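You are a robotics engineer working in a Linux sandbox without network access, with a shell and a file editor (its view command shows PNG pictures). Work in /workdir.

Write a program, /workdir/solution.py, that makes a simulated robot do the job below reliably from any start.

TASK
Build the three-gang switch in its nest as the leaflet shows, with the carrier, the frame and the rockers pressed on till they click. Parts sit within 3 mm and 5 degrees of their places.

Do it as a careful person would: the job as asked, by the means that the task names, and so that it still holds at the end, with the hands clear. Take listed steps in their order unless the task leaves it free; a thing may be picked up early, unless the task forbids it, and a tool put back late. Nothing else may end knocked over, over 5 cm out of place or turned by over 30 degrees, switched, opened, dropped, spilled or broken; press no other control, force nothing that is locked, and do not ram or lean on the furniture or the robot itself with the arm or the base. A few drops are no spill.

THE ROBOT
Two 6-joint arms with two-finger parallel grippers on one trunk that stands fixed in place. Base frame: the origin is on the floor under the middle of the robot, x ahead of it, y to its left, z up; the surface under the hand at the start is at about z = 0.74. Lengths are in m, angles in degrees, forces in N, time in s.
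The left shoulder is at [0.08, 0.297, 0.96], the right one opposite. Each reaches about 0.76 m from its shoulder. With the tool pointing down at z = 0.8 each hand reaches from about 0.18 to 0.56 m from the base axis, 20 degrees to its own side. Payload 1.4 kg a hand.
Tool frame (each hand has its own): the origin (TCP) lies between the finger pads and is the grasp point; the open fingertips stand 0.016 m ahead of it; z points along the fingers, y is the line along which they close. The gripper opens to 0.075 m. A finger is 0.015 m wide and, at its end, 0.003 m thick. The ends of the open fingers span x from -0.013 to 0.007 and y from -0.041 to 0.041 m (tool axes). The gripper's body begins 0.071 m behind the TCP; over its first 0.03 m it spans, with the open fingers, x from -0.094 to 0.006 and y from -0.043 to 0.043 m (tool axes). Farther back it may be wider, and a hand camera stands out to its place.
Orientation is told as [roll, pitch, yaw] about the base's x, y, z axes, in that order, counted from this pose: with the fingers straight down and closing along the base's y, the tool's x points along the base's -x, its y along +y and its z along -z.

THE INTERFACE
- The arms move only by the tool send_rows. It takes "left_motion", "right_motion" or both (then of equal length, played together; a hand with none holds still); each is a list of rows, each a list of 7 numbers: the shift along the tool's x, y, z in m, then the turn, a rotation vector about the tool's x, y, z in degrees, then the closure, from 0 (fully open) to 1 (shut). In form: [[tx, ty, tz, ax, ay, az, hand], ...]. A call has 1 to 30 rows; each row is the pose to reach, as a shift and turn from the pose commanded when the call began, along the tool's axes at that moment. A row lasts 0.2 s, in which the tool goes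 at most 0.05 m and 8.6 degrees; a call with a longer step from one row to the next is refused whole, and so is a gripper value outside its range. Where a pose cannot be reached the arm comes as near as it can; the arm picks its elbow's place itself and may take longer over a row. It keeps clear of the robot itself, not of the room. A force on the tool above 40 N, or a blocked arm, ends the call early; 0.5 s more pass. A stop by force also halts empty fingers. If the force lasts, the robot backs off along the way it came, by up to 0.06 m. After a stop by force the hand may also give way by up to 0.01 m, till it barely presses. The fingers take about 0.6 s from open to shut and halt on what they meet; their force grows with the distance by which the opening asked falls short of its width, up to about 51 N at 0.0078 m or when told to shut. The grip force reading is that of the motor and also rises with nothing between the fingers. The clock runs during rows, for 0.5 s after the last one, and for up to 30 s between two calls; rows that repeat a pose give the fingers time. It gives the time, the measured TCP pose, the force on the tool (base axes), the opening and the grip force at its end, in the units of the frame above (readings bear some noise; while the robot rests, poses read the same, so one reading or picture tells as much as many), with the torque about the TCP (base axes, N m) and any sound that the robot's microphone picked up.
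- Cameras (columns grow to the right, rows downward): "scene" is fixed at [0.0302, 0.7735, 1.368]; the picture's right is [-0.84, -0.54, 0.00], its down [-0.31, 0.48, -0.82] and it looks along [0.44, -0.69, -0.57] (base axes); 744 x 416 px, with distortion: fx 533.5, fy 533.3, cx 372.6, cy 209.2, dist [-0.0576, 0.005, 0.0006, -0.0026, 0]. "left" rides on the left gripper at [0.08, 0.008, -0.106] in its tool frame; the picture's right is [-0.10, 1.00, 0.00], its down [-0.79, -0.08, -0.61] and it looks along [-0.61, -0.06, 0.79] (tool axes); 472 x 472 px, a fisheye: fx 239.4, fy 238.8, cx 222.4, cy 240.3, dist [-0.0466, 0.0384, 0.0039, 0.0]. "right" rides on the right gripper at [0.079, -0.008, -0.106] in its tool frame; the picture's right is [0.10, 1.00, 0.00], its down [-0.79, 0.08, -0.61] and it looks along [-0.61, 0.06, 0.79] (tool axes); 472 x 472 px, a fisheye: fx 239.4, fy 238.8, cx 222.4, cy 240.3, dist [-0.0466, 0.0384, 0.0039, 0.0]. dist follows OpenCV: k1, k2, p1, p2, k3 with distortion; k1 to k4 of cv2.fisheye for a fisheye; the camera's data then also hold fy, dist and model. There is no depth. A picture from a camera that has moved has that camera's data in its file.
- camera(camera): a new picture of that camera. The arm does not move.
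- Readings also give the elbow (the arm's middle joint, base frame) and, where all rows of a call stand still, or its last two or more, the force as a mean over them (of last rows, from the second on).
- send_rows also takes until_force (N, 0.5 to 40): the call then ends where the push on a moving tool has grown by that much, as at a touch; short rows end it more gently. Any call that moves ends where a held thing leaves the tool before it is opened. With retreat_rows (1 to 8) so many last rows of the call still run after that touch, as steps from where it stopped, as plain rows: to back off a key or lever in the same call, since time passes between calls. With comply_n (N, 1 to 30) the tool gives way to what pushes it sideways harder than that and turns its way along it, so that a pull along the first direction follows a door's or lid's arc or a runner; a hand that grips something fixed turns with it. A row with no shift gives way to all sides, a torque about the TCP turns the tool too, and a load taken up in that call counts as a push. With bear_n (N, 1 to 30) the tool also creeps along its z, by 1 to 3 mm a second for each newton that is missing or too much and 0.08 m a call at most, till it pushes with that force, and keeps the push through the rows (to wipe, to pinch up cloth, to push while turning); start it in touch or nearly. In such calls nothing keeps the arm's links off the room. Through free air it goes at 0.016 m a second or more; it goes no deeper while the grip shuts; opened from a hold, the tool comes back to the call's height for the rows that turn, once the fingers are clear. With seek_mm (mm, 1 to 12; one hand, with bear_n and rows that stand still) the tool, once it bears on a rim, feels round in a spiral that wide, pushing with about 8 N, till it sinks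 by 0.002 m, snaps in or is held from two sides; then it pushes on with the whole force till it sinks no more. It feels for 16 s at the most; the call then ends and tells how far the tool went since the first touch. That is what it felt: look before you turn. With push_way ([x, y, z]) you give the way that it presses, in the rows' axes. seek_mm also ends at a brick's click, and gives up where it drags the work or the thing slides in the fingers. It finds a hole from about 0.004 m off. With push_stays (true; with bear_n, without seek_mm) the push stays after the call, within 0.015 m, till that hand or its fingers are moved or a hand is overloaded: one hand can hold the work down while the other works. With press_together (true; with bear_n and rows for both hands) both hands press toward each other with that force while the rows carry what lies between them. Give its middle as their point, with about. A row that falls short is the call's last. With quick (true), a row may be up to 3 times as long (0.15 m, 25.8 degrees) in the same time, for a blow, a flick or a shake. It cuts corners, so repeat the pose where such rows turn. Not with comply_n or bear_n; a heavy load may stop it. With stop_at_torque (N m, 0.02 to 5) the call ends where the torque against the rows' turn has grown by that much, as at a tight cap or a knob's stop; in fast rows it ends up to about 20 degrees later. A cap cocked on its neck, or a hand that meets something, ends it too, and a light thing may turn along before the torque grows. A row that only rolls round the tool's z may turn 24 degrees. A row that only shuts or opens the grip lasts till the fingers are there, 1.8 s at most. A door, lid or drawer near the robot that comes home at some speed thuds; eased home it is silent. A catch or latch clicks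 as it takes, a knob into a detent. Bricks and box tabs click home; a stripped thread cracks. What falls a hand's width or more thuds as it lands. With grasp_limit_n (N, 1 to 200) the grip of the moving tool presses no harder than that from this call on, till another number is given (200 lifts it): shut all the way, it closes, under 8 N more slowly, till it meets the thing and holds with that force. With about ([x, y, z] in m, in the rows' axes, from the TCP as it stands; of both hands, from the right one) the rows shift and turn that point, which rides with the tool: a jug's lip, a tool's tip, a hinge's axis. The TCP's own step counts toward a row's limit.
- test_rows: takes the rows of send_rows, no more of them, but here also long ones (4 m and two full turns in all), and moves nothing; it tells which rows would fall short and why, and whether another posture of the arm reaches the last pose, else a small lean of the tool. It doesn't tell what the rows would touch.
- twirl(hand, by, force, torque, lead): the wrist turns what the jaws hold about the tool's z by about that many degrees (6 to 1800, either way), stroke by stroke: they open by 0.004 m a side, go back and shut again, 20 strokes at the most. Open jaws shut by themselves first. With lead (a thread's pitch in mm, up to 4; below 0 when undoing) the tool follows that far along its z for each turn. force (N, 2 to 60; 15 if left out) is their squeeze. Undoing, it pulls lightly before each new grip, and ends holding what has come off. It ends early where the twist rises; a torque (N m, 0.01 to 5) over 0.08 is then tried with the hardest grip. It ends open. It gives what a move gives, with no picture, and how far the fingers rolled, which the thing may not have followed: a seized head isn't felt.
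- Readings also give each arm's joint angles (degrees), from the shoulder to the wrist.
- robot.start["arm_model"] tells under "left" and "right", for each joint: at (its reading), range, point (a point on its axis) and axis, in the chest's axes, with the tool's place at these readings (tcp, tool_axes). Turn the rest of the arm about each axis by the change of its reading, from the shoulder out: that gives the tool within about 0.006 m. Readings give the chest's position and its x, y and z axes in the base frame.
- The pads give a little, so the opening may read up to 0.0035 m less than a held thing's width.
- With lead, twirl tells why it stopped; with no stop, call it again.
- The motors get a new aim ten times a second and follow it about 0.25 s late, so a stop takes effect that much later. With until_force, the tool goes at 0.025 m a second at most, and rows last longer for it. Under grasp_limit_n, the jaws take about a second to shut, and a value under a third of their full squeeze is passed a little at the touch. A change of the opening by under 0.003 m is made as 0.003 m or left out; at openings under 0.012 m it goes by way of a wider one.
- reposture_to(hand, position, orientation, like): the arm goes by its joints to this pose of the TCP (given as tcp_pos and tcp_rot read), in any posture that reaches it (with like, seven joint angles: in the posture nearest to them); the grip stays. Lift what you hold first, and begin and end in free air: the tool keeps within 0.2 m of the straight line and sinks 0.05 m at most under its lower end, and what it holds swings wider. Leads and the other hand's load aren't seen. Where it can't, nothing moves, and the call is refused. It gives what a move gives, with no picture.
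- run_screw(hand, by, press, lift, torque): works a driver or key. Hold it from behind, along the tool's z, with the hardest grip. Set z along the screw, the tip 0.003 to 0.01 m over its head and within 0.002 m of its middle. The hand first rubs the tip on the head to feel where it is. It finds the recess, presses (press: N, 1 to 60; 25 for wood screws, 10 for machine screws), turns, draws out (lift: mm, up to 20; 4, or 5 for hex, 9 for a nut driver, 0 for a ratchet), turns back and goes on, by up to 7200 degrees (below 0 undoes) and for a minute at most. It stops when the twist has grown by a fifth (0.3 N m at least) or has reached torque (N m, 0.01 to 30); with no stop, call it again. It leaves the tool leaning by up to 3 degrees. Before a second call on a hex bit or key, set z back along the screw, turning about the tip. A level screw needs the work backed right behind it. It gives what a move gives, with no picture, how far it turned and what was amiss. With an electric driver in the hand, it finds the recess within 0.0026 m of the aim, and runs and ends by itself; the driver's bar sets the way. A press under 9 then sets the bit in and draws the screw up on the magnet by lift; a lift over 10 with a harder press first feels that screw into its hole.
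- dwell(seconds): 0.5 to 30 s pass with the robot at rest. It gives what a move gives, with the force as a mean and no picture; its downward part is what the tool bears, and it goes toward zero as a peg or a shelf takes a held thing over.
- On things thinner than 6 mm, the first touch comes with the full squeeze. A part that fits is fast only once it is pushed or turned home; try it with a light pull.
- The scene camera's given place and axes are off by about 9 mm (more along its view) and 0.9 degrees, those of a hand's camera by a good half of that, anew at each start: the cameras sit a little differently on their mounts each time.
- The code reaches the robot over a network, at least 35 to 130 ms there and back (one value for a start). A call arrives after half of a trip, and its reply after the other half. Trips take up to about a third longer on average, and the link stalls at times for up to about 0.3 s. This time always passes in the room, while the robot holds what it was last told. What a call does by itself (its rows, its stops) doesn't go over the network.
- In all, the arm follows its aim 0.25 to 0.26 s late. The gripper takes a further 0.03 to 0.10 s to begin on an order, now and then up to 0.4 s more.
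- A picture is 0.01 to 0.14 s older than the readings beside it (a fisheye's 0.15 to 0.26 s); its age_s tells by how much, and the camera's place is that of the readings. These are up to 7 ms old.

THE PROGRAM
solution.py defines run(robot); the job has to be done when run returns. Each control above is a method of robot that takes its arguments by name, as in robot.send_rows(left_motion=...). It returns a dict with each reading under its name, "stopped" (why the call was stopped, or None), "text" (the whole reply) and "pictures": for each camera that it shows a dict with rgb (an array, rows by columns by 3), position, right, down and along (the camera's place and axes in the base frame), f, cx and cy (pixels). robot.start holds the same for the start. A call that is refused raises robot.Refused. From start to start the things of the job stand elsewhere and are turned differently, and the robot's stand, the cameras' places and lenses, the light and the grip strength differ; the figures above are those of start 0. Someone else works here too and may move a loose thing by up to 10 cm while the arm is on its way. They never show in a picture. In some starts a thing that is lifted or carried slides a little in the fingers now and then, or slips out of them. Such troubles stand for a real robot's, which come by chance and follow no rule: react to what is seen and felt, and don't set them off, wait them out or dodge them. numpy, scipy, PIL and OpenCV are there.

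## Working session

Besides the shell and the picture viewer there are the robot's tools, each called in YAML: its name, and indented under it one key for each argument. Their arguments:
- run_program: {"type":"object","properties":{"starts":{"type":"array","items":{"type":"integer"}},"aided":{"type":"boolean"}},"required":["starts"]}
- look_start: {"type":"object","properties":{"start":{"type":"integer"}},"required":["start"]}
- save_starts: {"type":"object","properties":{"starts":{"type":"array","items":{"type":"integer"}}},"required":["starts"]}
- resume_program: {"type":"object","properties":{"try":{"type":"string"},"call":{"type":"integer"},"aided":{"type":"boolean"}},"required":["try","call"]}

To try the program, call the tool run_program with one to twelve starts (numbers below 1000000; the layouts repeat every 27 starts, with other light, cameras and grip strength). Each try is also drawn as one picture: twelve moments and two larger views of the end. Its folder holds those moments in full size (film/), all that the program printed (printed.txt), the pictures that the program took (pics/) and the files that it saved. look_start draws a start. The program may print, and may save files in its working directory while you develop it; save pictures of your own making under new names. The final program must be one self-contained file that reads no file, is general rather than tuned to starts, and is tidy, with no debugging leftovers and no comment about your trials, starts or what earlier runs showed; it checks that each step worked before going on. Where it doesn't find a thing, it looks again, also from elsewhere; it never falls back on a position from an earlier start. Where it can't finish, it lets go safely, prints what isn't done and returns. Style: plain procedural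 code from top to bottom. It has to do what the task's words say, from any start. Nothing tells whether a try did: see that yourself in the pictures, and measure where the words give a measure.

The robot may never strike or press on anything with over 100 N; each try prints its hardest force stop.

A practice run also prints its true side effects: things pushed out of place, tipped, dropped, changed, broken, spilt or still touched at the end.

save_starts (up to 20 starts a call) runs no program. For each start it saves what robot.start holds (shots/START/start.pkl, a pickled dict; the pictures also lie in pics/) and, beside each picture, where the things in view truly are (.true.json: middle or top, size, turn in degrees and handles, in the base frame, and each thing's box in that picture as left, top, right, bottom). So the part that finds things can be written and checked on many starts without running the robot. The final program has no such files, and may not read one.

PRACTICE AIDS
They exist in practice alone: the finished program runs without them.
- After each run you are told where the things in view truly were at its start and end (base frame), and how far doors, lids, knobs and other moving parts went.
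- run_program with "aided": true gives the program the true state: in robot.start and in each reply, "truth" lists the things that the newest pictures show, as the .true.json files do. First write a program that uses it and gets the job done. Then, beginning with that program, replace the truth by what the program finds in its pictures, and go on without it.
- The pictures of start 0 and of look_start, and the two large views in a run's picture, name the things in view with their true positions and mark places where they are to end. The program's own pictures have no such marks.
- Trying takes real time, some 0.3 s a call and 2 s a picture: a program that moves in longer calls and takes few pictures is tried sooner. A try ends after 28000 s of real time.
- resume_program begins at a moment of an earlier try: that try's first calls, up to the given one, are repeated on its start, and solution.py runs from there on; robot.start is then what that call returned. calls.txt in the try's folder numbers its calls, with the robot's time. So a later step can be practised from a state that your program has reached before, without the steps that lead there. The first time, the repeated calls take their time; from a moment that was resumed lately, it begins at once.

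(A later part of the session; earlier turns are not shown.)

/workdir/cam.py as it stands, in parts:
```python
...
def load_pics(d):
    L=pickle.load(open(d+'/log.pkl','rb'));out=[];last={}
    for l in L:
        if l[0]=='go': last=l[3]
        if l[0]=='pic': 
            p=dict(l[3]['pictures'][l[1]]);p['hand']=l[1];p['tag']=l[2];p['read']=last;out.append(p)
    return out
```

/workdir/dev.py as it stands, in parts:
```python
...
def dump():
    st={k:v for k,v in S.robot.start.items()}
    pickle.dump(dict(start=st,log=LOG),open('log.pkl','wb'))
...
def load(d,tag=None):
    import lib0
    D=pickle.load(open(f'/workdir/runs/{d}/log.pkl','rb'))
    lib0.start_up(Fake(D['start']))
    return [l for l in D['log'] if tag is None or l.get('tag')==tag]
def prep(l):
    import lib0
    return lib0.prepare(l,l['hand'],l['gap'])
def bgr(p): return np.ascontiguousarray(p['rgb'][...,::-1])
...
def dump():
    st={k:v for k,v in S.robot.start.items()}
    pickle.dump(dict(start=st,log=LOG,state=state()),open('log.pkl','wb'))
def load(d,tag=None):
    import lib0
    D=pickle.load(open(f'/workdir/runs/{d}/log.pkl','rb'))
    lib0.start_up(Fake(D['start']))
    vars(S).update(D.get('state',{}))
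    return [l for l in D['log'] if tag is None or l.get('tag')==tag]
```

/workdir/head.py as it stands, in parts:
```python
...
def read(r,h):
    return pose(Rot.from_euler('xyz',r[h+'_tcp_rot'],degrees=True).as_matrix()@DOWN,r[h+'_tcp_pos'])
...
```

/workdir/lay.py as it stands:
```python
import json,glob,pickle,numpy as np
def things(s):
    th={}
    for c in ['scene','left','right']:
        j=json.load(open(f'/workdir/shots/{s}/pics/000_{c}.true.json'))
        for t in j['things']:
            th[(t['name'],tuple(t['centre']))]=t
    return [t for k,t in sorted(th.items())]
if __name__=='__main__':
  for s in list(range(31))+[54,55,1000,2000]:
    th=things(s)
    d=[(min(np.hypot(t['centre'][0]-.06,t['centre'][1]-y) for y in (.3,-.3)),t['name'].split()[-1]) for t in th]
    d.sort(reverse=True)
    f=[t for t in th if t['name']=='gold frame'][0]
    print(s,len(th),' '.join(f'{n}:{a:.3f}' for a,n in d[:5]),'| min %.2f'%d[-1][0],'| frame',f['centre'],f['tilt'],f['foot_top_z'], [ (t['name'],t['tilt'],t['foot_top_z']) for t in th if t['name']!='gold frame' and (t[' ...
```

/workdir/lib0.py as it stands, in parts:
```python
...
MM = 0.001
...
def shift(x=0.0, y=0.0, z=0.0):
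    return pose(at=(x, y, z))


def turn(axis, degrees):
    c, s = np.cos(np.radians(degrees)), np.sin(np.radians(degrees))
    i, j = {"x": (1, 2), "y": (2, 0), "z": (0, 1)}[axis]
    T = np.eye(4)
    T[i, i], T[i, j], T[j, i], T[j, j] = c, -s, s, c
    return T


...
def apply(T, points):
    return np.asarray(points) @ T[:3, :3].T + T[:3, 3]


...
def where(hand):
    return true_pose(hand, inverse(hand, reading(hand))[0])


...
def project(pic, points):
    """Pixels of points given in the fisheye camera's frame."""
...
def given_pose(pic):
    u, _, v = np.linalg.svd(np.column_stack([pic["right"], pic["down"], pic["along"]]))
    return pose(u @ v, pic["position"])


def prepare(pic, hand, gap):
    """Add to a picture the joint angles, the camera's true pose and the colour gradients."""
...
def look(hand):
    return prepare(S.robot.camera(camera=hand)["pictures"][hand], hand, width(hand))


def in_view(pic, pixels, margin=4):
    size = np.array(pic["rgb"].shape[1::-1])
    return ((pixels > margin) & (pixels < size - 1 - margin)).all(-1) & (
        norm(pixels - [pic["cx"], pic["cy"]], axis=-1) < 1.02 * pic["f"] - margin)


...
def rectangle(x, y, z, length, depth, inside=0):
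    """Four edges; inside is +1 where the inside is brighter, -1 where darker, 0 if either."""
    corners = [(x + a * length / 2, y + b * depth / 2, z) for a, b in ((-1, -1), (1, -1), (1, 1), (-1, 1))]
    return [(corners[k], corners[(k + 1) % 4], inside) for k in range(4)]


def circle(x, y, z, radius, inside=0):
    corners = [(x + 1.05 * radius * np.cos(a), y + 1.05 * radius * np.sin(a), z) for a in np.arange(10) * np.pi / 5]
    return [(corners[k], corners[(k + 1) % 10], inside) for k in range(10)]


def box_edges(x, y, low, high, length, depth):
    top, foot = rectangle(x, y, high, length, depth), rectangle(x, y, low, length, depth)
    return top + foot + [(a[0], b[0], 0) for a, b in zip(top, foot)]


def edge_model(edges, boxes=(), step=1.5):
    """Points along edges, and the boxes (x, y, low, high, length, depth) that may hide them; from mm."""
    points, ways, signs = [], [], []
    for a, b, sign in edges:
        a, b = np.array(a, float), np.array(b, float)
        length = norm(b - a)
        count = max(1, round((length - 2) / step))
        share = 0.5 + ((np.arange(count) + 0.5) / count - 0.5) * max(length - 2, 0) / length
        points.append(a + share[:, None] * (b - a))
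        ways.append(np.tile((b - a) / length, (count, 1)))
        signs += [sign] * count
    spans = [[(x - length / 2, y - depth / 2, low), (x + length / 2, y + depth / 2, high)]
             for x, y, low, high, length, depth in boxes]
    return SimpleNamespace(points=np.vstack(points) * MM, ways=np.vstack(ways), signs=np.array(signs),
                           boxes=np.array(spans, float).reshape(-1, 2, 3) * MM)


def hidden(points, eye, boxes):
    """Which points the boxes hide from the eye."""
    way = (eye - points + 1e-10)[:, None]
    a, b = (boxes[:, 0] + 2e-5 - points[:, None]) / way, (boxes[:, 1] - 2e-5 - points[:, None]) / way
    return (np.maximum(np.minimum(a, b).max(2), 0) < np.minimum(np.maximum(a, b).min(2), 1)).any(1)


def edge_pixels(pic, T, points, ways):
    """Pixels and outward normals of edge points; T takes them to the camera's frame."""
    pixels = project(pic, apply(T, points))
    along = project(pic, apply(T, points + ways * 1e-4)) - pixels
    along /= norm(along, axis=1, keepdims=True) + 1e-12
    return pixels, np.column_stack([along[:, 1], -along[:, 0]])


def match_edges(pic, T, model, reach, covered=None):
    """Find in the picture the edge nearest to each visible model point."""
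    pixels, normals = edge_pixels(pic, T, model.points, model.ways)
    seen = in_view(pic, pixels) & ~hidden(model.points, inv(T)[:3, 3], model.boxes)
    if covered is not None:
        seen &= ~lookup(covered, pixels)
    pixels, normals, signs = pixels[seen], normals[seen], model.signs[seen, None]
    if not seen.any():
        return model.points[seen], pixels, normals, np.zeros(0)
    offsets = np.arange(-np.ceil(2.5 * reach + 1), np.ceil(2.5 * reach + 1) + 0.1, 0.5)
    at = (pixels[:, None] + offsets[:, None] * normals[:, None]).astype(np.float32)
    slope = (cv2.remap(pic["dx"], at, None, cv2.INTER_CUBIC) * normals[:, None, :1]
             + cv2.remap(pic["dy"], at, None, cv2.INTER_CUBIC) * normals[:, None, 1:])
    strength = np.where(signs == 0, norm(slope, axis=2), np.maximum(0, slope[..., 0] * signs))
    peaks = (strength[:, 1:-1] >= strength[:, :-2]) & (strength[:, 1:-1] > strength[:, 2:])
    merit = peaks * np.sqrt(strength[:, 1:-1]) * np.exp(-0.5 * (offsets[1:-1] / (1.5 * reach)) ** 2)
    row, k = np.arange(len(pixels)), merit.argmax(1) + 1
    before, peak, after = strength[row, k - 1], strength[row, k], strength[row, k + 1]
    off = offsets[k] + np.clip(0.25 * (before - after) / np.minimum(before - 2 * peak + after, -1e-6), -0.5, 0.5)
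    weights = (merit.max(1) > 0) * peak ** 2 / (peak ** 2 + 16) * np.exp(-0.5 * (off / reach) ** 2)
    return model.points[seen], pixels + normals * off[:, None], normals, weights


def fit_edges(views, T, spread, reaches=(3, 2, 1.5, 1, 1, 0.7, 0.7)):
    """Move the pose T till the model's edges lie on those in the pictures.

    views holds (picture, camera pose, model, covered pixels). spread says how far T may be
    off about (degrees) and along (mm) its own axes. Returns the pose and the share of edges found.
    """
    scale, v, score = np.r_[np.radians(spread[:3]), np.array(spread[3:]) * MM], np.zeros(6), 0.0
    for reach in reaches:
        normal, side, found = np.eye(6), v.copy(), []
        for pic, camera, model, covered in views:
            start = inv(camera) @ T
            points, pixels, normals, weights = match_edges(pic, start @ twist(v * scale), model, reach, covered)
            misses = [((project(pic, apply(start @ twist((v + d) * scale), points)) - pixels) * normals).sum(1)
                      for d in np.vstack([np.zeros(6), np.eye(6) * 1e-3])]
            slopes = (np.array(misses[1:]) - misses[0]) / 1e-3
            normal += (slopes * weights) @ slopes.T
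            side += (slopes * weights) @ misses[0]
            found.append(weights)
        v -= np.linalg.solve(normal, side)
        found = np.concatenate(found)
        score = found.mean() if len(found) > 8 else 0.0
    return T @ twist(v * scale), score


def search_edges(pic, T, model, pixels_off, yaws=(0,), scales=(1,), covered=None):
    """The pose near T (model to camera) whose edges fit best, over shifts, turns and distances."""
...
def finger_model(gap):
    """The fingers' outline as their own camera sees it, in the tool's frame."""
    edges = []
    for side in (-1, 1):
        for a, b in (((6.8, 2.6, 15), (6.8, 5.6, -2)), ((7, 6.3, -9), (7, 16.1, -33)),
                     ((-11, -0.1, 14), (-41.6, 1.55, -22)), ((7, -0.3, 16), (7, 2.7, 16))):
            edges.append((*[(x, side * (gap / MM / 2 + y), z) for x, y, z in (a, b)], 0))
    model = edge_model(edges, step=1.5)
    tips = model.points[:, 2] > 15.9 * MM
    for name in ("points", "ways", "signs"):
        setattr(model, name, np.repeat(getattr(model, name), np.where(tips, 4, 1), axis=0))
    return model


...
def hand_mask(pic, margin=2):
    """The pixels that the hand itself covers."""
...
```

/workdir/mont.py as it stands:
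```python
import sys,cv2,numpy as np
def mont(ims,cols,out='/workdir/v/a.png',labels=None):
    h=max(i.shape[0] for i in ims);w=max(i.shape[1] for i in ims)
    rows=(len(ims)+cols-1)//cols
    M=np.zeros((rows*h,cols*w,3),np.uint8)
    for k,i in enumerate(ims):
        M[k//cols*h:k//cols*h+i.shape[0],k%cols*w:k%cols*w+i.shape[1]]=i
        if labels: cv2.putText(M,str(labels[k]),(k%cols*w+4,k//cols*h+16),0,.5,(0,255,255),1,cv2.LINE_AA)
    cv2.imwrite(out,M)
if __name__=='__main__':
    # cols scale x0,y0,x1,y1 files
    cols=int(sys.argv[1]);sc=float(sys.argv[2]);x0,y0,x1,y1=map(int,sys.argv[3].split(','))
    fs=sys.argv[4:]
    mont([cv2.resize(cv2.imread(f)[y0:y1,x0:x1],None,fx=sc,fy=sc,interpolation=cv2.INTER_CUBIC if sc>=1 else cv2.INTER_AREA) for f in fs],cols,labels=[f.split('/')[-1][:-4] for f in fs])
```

View /workdir/v/a.png

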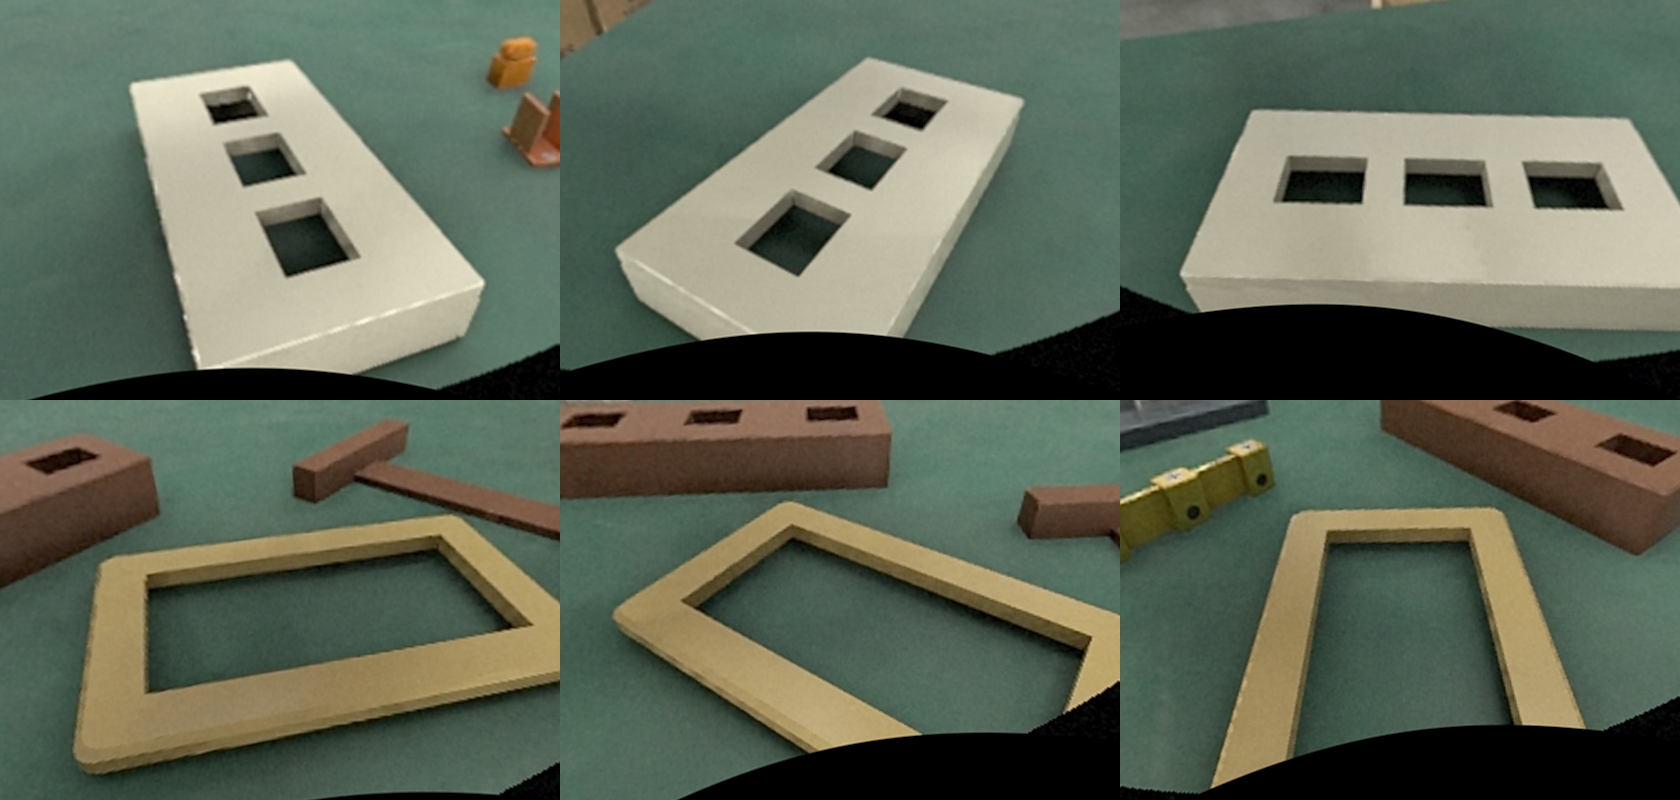

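```bash
cd /workdir && python - <<'E'
import re
s=open('lib0.py').read()
old=s[s.index('def edge_model('):s.index('def hidden(')]
new='''def spans(boxes):
    """Lowest and highest corners of boxes given in mm as (x, y, low, high, length, depth)."""
    return np.array([[(x - length / 2, y - depth / 2, low), (x + length / 2, y + depth / 2, high)]
                     for x, y, low, high, length, depth in boxes], float).reshape(-1, 2, 3) * MM


def edge_model(edges, boxes=(), step=1.5):
    """Points along edges, and the boxes that may hide them; from mm."""
    points, ways, signs = [np.zeros((0, 3))], [np.zeros((0, 3))], []
    for a, b, sign in edges:
        a, b = np.array(a, float), np.array(b, float)
        length = norm(b - a)
        count = max(1, round((length - 2) / step))
        share = 0.5 + ((np.arange(count) + 0.5) / count - 0.5) * max(length - 2, 0) / length
        points.append(a + share[:, None] * (b - a))
        ways.append(np.tile((b - a) / length, (count, 1)))
        signs += [sign] * count
    return SimpleNamespace(points=np.vstack(points) * MM, ways=np.vstack(ways), signs=np.array(signs, int),
                           faces=np.zeros((len(signs), 2, 3)), bevels=np.zeros(len(signs)), boxes=spans(boxes))


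def picked(model, which):
    return SimpleNamespace(**{name: value if name == "boxes" else value[which] for name, value in vars(model).items()})


def joined(models):
    return SimpleNamespace(**{name: np.concatenate([getattr(m, name) for m in models]) for name in vars(models[0])})


def inside(points, boxes, margin=0.0):
    return ((points[..., None, :] > boxes[:, 0] - margin) & (points[..., None, :] < boxes[:, 1] + margin)).all(-1).any(-1)


def solid(layers, marks=(), step=1.2):
    """The edge model of a body made of layers, each some boxes and the bevel of their outer edges."""
    body, models = spans([box for boxes, _ in layers for box in boxes]), [edge_model(marks, (), step)]
    for boxes, bevel in layers:
        for box in boxes:
            model = edge_model(box_edges(*box), [box], step)
            across = np.sign(model.points - model.boxes[0].mean(0))[:, None] * np.eye(3)
            model.faces = across[np.abs(model.ways) < 0.5].reshape(-1, 2, 3)
            filled = [inside(model.points + 1e-4 * (a * model.faces[:, 0] + b * model.faces[:, 1]), body)
                      for a, b in ((1, 1), (1, -1), (-1, 1))]
            outer = (np.abs(model.points) > np.abs(spans(boxes)).max((0, 1)) - 1e-6)[:, :2].any(1)
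            model.bevels = bevel * MM * outer
            end = np.abs((model.points - model.boxes[0].mean(0)) * model.ways).sum(1) + model.bevels
            whole = end < np.abs((model.boxes[0, 1] - model.boxes[0, 0]) * model.ways).sum(1) / 2
            models.append(picked(model, ~np.any(filled, axis=0) & whole))
    return joined(models)


def outline(model, eye):
    """Where the edges show from this eye, bevels allowed for, and how sharp they look."""
    facing = np.einsum("nij,nj->ni", model.faces, eye - model.points)
    crease = (facing > 0).all(1)
    first = np.where(crease, 0.5, (facing[:, 0] > 0) == (facing.sum(1) > 0))[:, None]
    cut = first * model.faces[:, 0] + (1 - first) * model.faces[:, 1]
    sharp = np.where(crease, 0.5 / (1 + (model.bevels / (0.6 * MM)) ** 2), 1.0)
    return model.points - cut * model.bevels[:, None], sharp


'''
s=s.replace(old,new)
old=s[s.index('def match_edges('):s.index('def fit_edges(')]
new=old.replace('''    pixels, normals = edge_pixels(pic, T, model.points, model.ways)
    seen = in_view(pic, pixels) & ~hidden(model.points, inv(T)[:3, 3], model.boxes)
''','''    points, sharp = outline(model, inv(T)[:3, 3])
    pixels, normals = edge_pixels(pic, T, points, model.ways)
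    seen = in_view(pic, pixels) & ~hidden(model.points, inv(T)[:3, 3], model.boxes)
''').replace('return model.points[seen], pixels, normals, np.zeros(0)','return points[seen], pixels, normals, np.zeros(0), np.zeros(0)').replace('return model.points[seen], pixels + normals * off[:, None], normals, weights','return points[seen], pixels + normals * off[:, None], normals, weights * sharp[seen], sharp[seen]')
s=s.replace(old,new)
s=s.replace('points, pixels, normals, weights = match_edges(','points, pixels, normals, weights, worth = match_edges(')
s=s.replace('''            found.append(weights)
        v -= np.linalg.solve(normal, side)
        found = np.concatenate(found)
        score = found.mean() if len(found) > 8 else 0.0
''','''            found += weights.sum(), worth.sum()
        v -= np.linalg.solve(normal, side)
        score = found[0] / max(found[1], 10)
''').replace('normal, side, found = np.eye(6), v.copy(), []','normal, side, found = np.eye(6), v.copy(), np.zeros(2)')
s=s.replace('''    tips = model.points[:, 2] > 15.9 * MM
    for name in ("points", "ways", "signs"):
        setattr(model, name, np.repeat(getattr(model, name), np.where(tips, 4, 1), axis=0))
    return model
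''','''    return picked(model, np.repeat(np.arange(len(model.points)), np.where(model.points[:, 2] > 15.9 * MM, 4, 1)))
''')
open('lib0.py','w').write(s)
E
cat > dims.py <<'E'
from lib1 import *
from dev import *
from mont import mont
from lay import things
def ring(low,high,L,D,l,d):
    return [(0,s*(D+d)/4,low,high,L,(D-d)/2) for s in(-1,1)]+[(s*(L+l)/4,0,low,high,(L-l)/2,d) for s in(-1,1)]
B=dict(
bar=(dict(w=12,D=8.8,H=18,wt=2.5,wh=16,wl=0,b=.2),lambda p:solid([([(x,0,0,p['H'],p['w'],p['D'])],0) for x in(-30,0,30)]+[([(0,0,p['wl'],p['wh'],60,p['wt'])],0)],[e for x in(-30,0,30) for e in circle(x,0,p['H']+.1,3.1)])),
contact=(dict(D=20,p0=3,p1=4.5,wd=14,wt=1.5,H=18,dy=7.5,dr=2.2),lambda p:solid([([(0,0,p['p0'],p['p1'],12,p['D'])]+[(s*(6-p['wt']/2),0,p['p1'],18,p['wt'],p['wd']) for s in(-1,1)],0)],[e for s in(-1,1) for e in circle(0,s*p['dy'],p['p1']+.1,p['dr'])])),
terminal=(dict(D=10,H=18,r=3.3,b=.3),lambda p:solid([([(0,0,0,p['H'],14,p['D'])],p['b'])],circle(0,0,p['H']+.1,p['r']))),
lamp=(dict(L=8,h=12,l=7,d=12,b=2,H=18,lo=11),lambda p:solid([([(0,0,0,p['h'],p['L'],14)],0),([(0,0,p['lo'],p['H'],p['l'],p['d'])],p['b'])])),
toggle=(dict(D=20,h0=18,b=1,l=18,d=16,b0=8,r=3.6,z=0),lambda p:solid([([(0,0,p['h0'],26,24,p['D'])],p['b']),([(0,0,p['b0'],p['h0'],p['l'],p['d'])],0),([(0,0,p['z'],p['b0'],p['r'],p['r'])],.9)])),
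rocker=(dict(L=29,t=7,b=1,st=2,sl=28,sd=24,ml=12,md=2.5,z=0,sy=22,sx=29,sz=0),lambda p:solid([([(0,0,p['t'],12,p['L'],44)],p['b']),([(0,s*(p['sy']-p['st']/2),p['z'],p['t'],p['sx'],p['st']) for s in(-1,1)]+[(0,0,p['sz'],p['t'],p['sl'],p['sd'])],0)],rectangle(0,0,12.1,p['ml'],p['md']))),
carrier=(dict(D=57,t=14,b=.5,l=18.5,d=16.5,z=0,px=30),lambda p:solid([(ring(p['t'],18,109,p['D'],2*p['px']+p['l'],p['d'])+[(s*p['px']/2,0,p['t'],18,p['px']-p['l'],p['d']) for s in(-1,1)]+ring(p['z'],p['t'],109,p['D'],104.5,52.5),p['b'])])),
frame=(dict(D=72,t=4,b=1.2,l=91,d=46,sl=113,sd=61),lambda p:solid([(ring(p['t'],9,118,p['D'],p['l'],p['d']),p['b']),(ring(0,p['t'],p['sl'],p['sd'],109.5,57.5),0)])),
)
NAME=dict(bar='common bar',contact='seesaw contact',terminal='screw terminal',lamp='neon lamp block',toggle='plunger toggle',rocker='white rocker',carrier='toggle carrier',frame='gold frame')
P7=dict(lamp=(.518,.325),contact=(.487,.363),terminal=(.6,.28),rocker=(.434,.063),carrier=(.521,.45),bar=(.541,-.176),toggle=(.348,-.039),frame=(.56,-.274))
P0=dict(contact=(.453,.32),terminal=(.53,.501),carrier=(.367,.029),toggle=(.542,-.225),frame=(.41,-.134),rocker=(.36,-.086))
def tp(s,name,xy):
    t=min([t for t in things(s) if t['name']==NAME[name]],key=lambda t:np.hypot(t['centre'][0]-xy[0],t['centre'][1]-xy[1]))
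    return shift(*t['centre'][:2],.74)@turn('z',t['yaw'])
def crop(p,T,model,half,n=300,draw=True):
    c=apply(T,model.boxes.reshape(-1,3).max(0)*[0,0,.5]);z=c/norm(c)
    x=np.cross(z,T[:3,2]);x/=norm(x);y=np.cross(z,x)
    g=np.linspace(-half,half,n);X,Y=np.meshgrid(g,g)
    uv=project(p,c+X[...,None]*x+Y[...,None]*y).astype(np.float32)
    im=(255*(cv2.remap(bgr(p),uv,None,cv2.INTER_CUBIC)/255.)**.7).astype(np.uint8)
    if draw:
        eye=inv(T)[:3,3];pts,sh=outline(model,eye);ok=~hidden(model.points,eye,model.boxes)
        Q=apply(T,pts[ok]);Q=Q/(Q@z)[:,None]*norm(c)
        for a,b in zip(Q@x,Q@y): cv2.circle(im,(int((a/half+1)/2*(n-1)*8),int((b/half+1)/2*(n-1)*8)),8,(255,0,255),-1,cv2.LINE_AA,3)
    return im
if __name__=='__main__':
    import cam
    V={k:[] for k in B}
    for l in load('010_start7'):
        if l['tag'] in B and l['tag']!='terminal':
            p=prep(l);V[l['tag']].append([p,inv(p['pose'])@tp(7,l['tag'],P7[l['tag']]),hand_mask(p)])
    for l in cam.load_pics('runs/008_start27'):
        if l['tag'] in P0:
            p=prepare(l,l['hand'],.075);V[l['tag']].append([p,inv(given_pose(p))@tp(0,l['tag'],P0[l['tag']]),hand_mask(p,8)])
    for k in B:
        m=B[k][1](B[k][0]);good=[]
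        for p,T,cov in V[k]:
            T=search_edges(p,T,m,50,(-6,-3,0,3,6),(.8,.86,.93,1,1.07,1.15,1.25),cov)
            T,s=fit_edges([(p,np.eye(4),m,cov)],T,[3,3,3,5,5,5],(4,3,3,2,2,1.5,1,1))
            if s>.5: good.append([p,T,cov,s])
        print(k,len(V[k]),[round(float(g[3]),2) for g in good]);V[k]=good
    pickle.dump(V,open('dimviews.pkl','wb'))
E
python dims.py
```

```text
bar 3 []
contact 9 [0.58, 0.75, 0.72, 0.67, 0.68, 0.52, 0.72, 0.6, 0.76]
terminal 5 [0.78, 0.81, 0.83, 0.81, 0.77]
lamp 4 [0.87, 0.88, 0.83, 0.7]
toggle 9 [0.51, 0.89, 0.54, 0.67]
rocker 9 [0.89, 0.88, 0.69, 0.87, 0.83, 0.89, 0.98, 0.88, 0.87]
carrier 9 [0.85, 0.84, 0.76, 0.84, 0.51, 0.79, 0.81, 0.54]
frame 8 [0.83, 0.9, 0.9, 0.69, 0.81, 0.9, 0.93, 0.82]
```

```bash
cd /workdir && cat > dims2.py <<'E'
from dims import *
V=pickle.load(open('dimviews.pkl','rb'))
# better starts for bar and toggle: use the common offset of the calibration
L=load('010_start7')
for k in('bar','toggle'):
    m=B[k][1](B[k][0]);V[k]=[v for v in V[k] if v[3]>.8]
    for l in L:
        if l['tag']==k:
            p=prep(l);cov=hand_mask(p);best=(0,)
            for dx in(-9,-6,-3,0,3):
              for dy in(-14,-11,-8,-5,-2):
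                T,s=fit_edges([(p,np.eye(4),m,cov)],inv(p['pose'])@shift(dx*MM,dy*MM)@tp(7,k,P7[k]),[2,2,2,3,3,3],(5,4,3,2,2,1.5,1,1))
                best=max(best,(s,T),key=lambda a:a[0])
            print(k,round(best[0],2),r1((p['pose']@best[1]-tp(7,k,P7[k]))[:3,3]*1e3))
            if best[0]>.55:V[k].append([p,best[1],cov,best[0]])
OUT={}
for k in B:
    p0=dict(B[k][0]);vs=[v for v in V[k] if v[3]>(.55 if k in('bar','toggle') else .65)]
    def ev(p,upd=False):
        m=B[k][1](p);t=[]
        for v in vs:
            T,s=fit_edges([(v[0],np.eye(4),m,v[2])],v[1],[1,1,1,2,2,2],(1.5,1,1) if not upd else (2,1.5,1,1,1));t.append(s)
            if upd:v[1]=T
        return np.mean(t)
    best=ev(p0,True);b0=best
    for st in(1,.5,.25,.12):
        for n in p0:
            for sg in(1,-1):
                for _ in range(4):
                    q=dict(p0);q[n]+=sg*st
                    if n=='b' and q[n]<0: break
                    s=ev(q)
                    if s>best+.0015: best=s;p0=q
                    else: break
        best=ev(p0,True)
    print(k,len(vs),'%.2f %.2f'%(b0,best),{a:round(b,2) for a,b in p0.items()},flush=True);OUT[k]=(p0,vs)
pickle.dump(OUT,open('dimfit.pkl','wb'))
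ims=[]
for k,half in dict(bar=.04,contact=.016,terminal=.014,lamp=.014,toggle=.022,rocker=.03,carrier=.06,frame=.065).items():
    p0,vs=OUT[k];m=B[k][1](p0)
    row=[crop(v[0],v[1],m,half,310) for v in (vs*3)[:3]];ims+=row
mont(ims,6)
E
time python dims2.py
```

```text
bar 0.59 [-7.4, -17.4, -1.3]
bar 0.46 [-5.6, -14.0, -3.0]
bar 0.66 [-4.3, -11.6, -5.1]
toggle 0.48 [-2.9, -4.4, 1.4]
toggle 0.55 [-0.6, -4.9, 0.1]
toggle 0.58 [-1.9, -3.3, -0.5]
toggle 0.89 [-3.2, -4.1, -1.3]
bar 2 0.64 0.86 {'w': 12, 'D': 9.05, 'H': 16.38, 'wt': 2.0, 'wh': 15.75, 'wl': 0, 'b': 0.2}/workdir/lib0.py:304: RuntimeWarning: invalid value encountered in divide
  share = 0.5 + ((np.arange(count) + 0.5) / count - 0.5) * max(length - 2, 0) / length
/workdir/lib0.py:306: RuntimeWarning: invalid value encountered in divide
  ways.append(np.tile((b - a) / length, (count, 1)))
Traceback (most recent call last):
  File "/workdir/dims2.py", line 32, in <module>
    s=ev(q)
  File "/workdir/dims2.py", line 20, in ev
    m=B[k][1](p);t=[]
  File "/workdir/dims.py", line 9, in <lambda>
    contact=(dict(D=20,p0=3,p1=4.5,wd=14,wt=1.5,H=18,dy=7.5,dr=2.2),lambda p:solid([([(0,0,p['p0'],p['p1'],12,p['D'])]+[(s*(6-p['wt']/2),0,p['p1'],18,p['wt'],p['wd']) for s in(-1,1)],0)],[e for s in(-1,1) for e in circle(0,s*p['dy'],p['p1']+.1,p['dr'])])),
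                                                                             ~~~~~^^^^^^^^^^^^^^^^^^^^^^^^^^^^^^^^^^^^^^^^^^^^^^^^^^^^^^^^^^^^^^^^^^^^^^^^^^^^^^^^^^^^^^^^^^^^^^^^^^^^^^^^^^^^^^^^^^^^^^^^^^^^^^^^^^^^^^^^^^^^^^^^^^^^^^^^^^^^^^^^^^^^^^^^^^^^
  File "/workdir/lib0.py", line 332, in solid
    filled = [inside(model.points + 1e-4 * (a * model.faces[:, 0] + b * model.faces[:, 1]), body)
                     ~~~~~~~~~~~~~^~~~~~~~~~~~~~~~~~~~~~~~~~~~~~~~~~~~~~~~~~~~~~~~~~~~~~~~
ValueError: operands could not be broadcast together with shapes (96,3) (92,3) 

real	0m4.278s
user	0m4.128s
sys	0m0.323s
```

View /workdir/v/a.png

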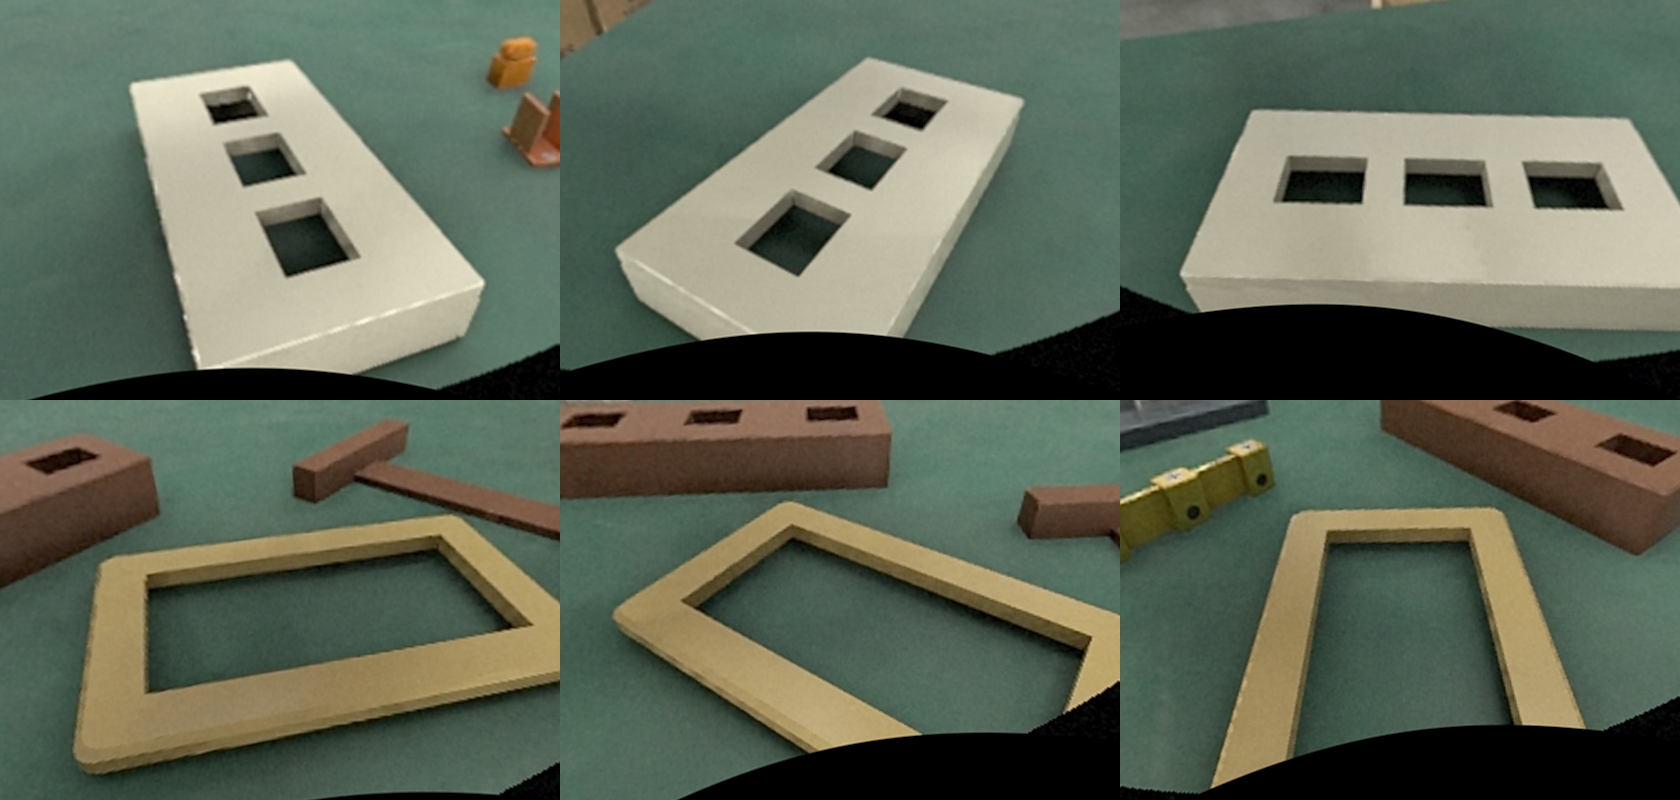

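```bash
cd /workdir && python - <<'E'
s=open('dims2.py').read()
s=s.replace("                    s=ev(q)\n","                    try: s=ev(q)\n                    except Exception: break\n")
s=s.replace("from dims import *","from dims import *\nnp.seterr(all='ignore')")
s=s.replace("V=pickle.load","B['bar'][0].update(H=16.4,wt=2,wh=15.7,D=9)\nV=pickle.load")
open('dims2.py','w').write(s)
E
time python dims2.py
```

```text
bar 0.86 [-8.2, -16.2, 0.1]
bar 0.45 [-6.5, -14.2, -0.7]
bar 0.86 [-6.2, -14.5, -0.9]
toggle 0.48 [-2.9, -4.4, 1.4]
toggle 0.55 [-0.6, -4.9, 0.1]
toggle 0.58 [-1.9, -3.3, -0.5]
toggle 0.89 [-3.2, -4.1, -1.3]
bar 2 0.86 0.86 {'w': 12, 'D': 9.12, 'H': 16.4, 'wt': 2.12, 'wh': 15.7, 'wl': 0.25, 'b': 0.2}
contact 6 0.72 0.84 {'D': 20.75, 'p0': 2.88, 'p1': 2.25, 'wd': 12.88, 'wt': 1.5, 'H': 18, 'dy': 7.5, 'dr': 2.2}
terminal 5 0.80 0.86 {'D': 10.0, 'H': 16.5, 'r': 3.18, 'b': 0.55}
lamp 4 0.83 0.91 {'L': 8.12, 'h': 12, 'l': 7.25, 'd': 14.5, 'b': 3.5, 'H': 19, 'lo': 12}
toggle 3 0.78 0.80 {'D': 20, 'h0': 18, 'b': 1.25, 'l': 20, 'd': 16, 'b0': 9, 'r': 3.6, 'z': 0}
rocker 9 0.86 0.89 {'L': 29.5, 't': 7, 'b': 1.25, 'st': 2, 'sl': 28, 'sd': 25, 'ml': 12, 'md': 2.5, 'z': 0.25, 'sy': 22, 'sx': 28.75, 'sz': 0}
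carrier 6 0.82 0.93 {'D': 57, 't': 13, 'b': 0.5, 'l': 20.5, 'd': 16.5, 'z': 0, 'px': 30}
frame 8 0.85 0.85 {'D': 72, 't': 4, 'b': 1.2, 'l': 91.5, 'd': 46, 'sl': 113, 'sd': 61}
real	0m21.120s
user	0m20.741s
sys	0m0.570s
```

View /workdir/v/a.png

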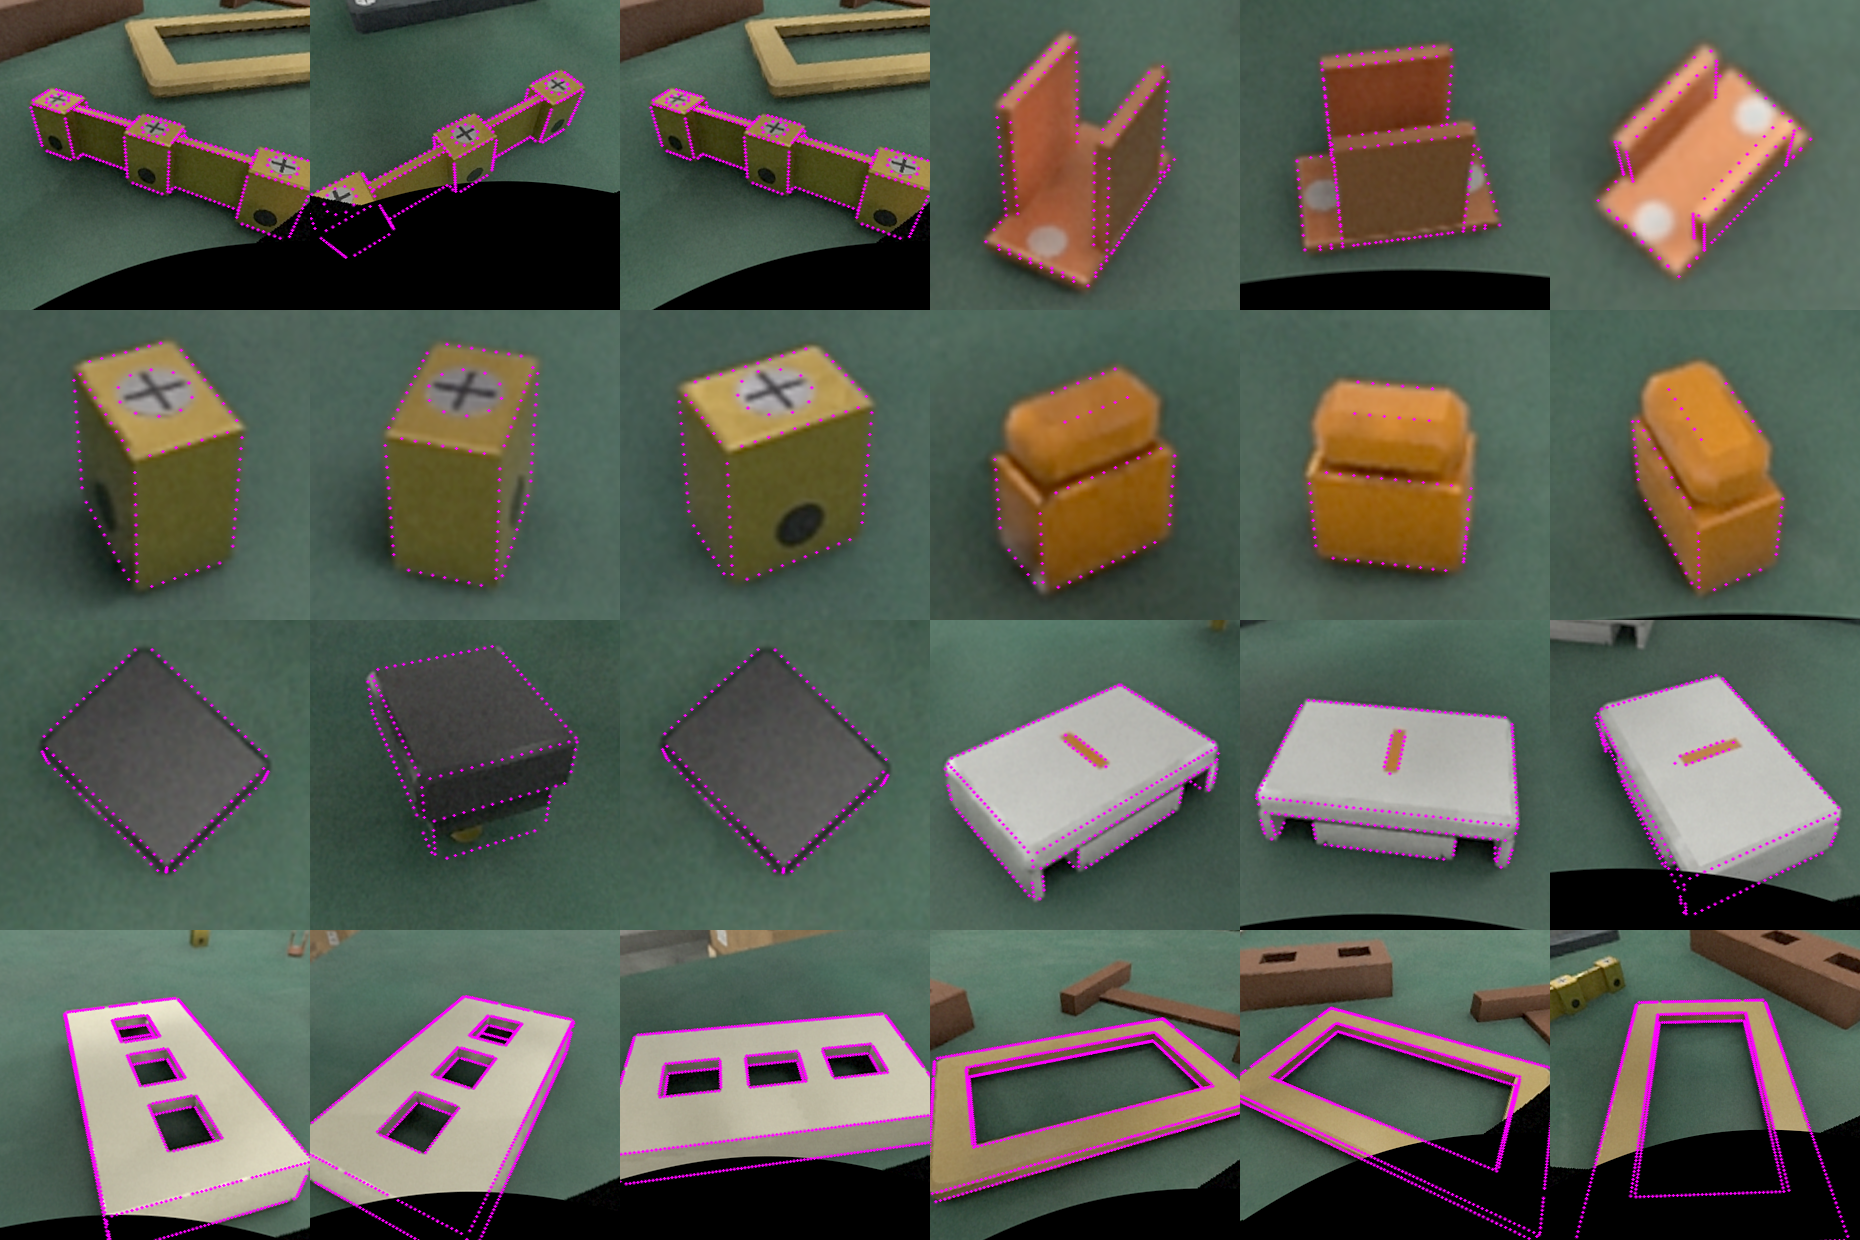

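```bash
cd /workdir && cat > dims3.py <<'E'
from dims import *
np.seterr(all='ignore')
V=pickle.load(open('dimviews.pkl','rb'));O=pickle.load(open('dimfit.pkl','rb'))
B['contact']=(dict(D=20.5,p0=2,wd=13,wt=1.5,dy=7.5,dr=2.2),lambda p:solid([([(0,0,p['p0'],p['p0']+1.3,12,p['D'])]+[(s*(6-p['wt']/2),0,p['p0']+1.3,18,p['wt'],p['wd']) for s in(-1,1)],0)],[e for s in(-1,1) for e in circle(0,s*p['dy'],p['p0']+1.4,p['dr'])]))
B['lamp']=(dict(h=12,l=7,d=13,H=18),lambda p:solid([([(0,0,0,p['h'],8,14)],0.3),([(0,0,p['h'],p['H'],p['l'],p['d'])],1.6)]))
B['toggle']=(dict(h0=18,l=20,d=16,b0=11,z=0),lambda p:solid([([(0,0,p['h0'],26,24,20)],1.1),([(0,0,p['b0'],p['h0'],p['l'],p['d'])],0.3),([(0,0,p['z'],p['b0'],4,4)],1.1)]))
V['contact']=O['contact'][1];V['lamp']=O['lamp'][1]
L=load('010_start7');V['toggle']=[]
m=B['toggle'][1](B['toggle'][0])
for l in L:
  for xy in[(.348,-.039),(.395,-.016)]:
    if l['tag'] in('toggle','rocker'):
        p=prep(l);cov=hand_mask(p);best=(0,)
        T0=inv(p['pose'])@shift(-3*MM,-4*MM)@tp(7,'toggle',xy)
        if norm(T0[:3,3])>.16 or not in_view(p,project(p,T0[:3,3]),25): continue
        for dx in(-3,0,3):
          for dy in(-6,-3,0,3):
            T,s=fit_edges([(p,np.eye(4),m,cov)],inv(p['pose'])@shift((dx-3)*MM,(dy-4)*MM)@tp(7,'toggle',xy),[1,1,2,3,3,3],(5,4,3,2,2,1.5,1,1))
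            best=max(best,(s,T),key=lambda a:a[0])
        V['toggle'].append([p,best[1],cov,best[0]])
ims=[]
for k,half in dict(contact=.016,lamp=.014,toggle=.022).items():
    p0=dict(B[k][0]);vs=V[k]
    def ev(p,upd=False):
        m=B[k][1](p);t=[]
        for v in vs:
            T,s=fit_edges([(v[0],np.eye(4),m,v[2])],v[1],[1,1,1,2,2,2],(1.5,1,1) if not upd else (3,2,1.5,1,1,1));t.append(s)
            if upd:v[1]=T
        return np.mean(t)
    best=ev(p0,True);b0=best
    for st in(1,.5,.5,.25,.12):
        for n in p0:
            for sg in(1,-1):
                for _ in range(4):
                    q=dict(p0);q[n]+=sg*st
                    try:s=ev(q)
                    except Exception: break
                    if s>best+.0015: best=s;p0=q
                    else: break
        best=ev(p0,True)
    print(k,len(vs),'%.2f %.2f'%(b0,best),{a:round(b,2) for a,b in p0.items()},flush=True)
    m=B[k][1](p0);ims+=[crop(v[0],v[1],m,half,300) for v in (vs*3)[:6]]
mont(ims,6)
E
python dims3.py
```

```text
contact 6 0.83 0.85 {'D': 20.62, 'p0': 2, 'wd': 13, 'wt': 1.5, 'dy': 8.0, 'dr': 1.95}
lamp 4 0.85 0.90 {'h': 12.5, 'l': 7.12, 'd': 12.75, 'H': 17.75}
toggle 8 0.66 0.74 {'h0': 17.24, 'l': 19.0, 'd': 15.0, 'b0': 12, 'z': -0.5}
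```

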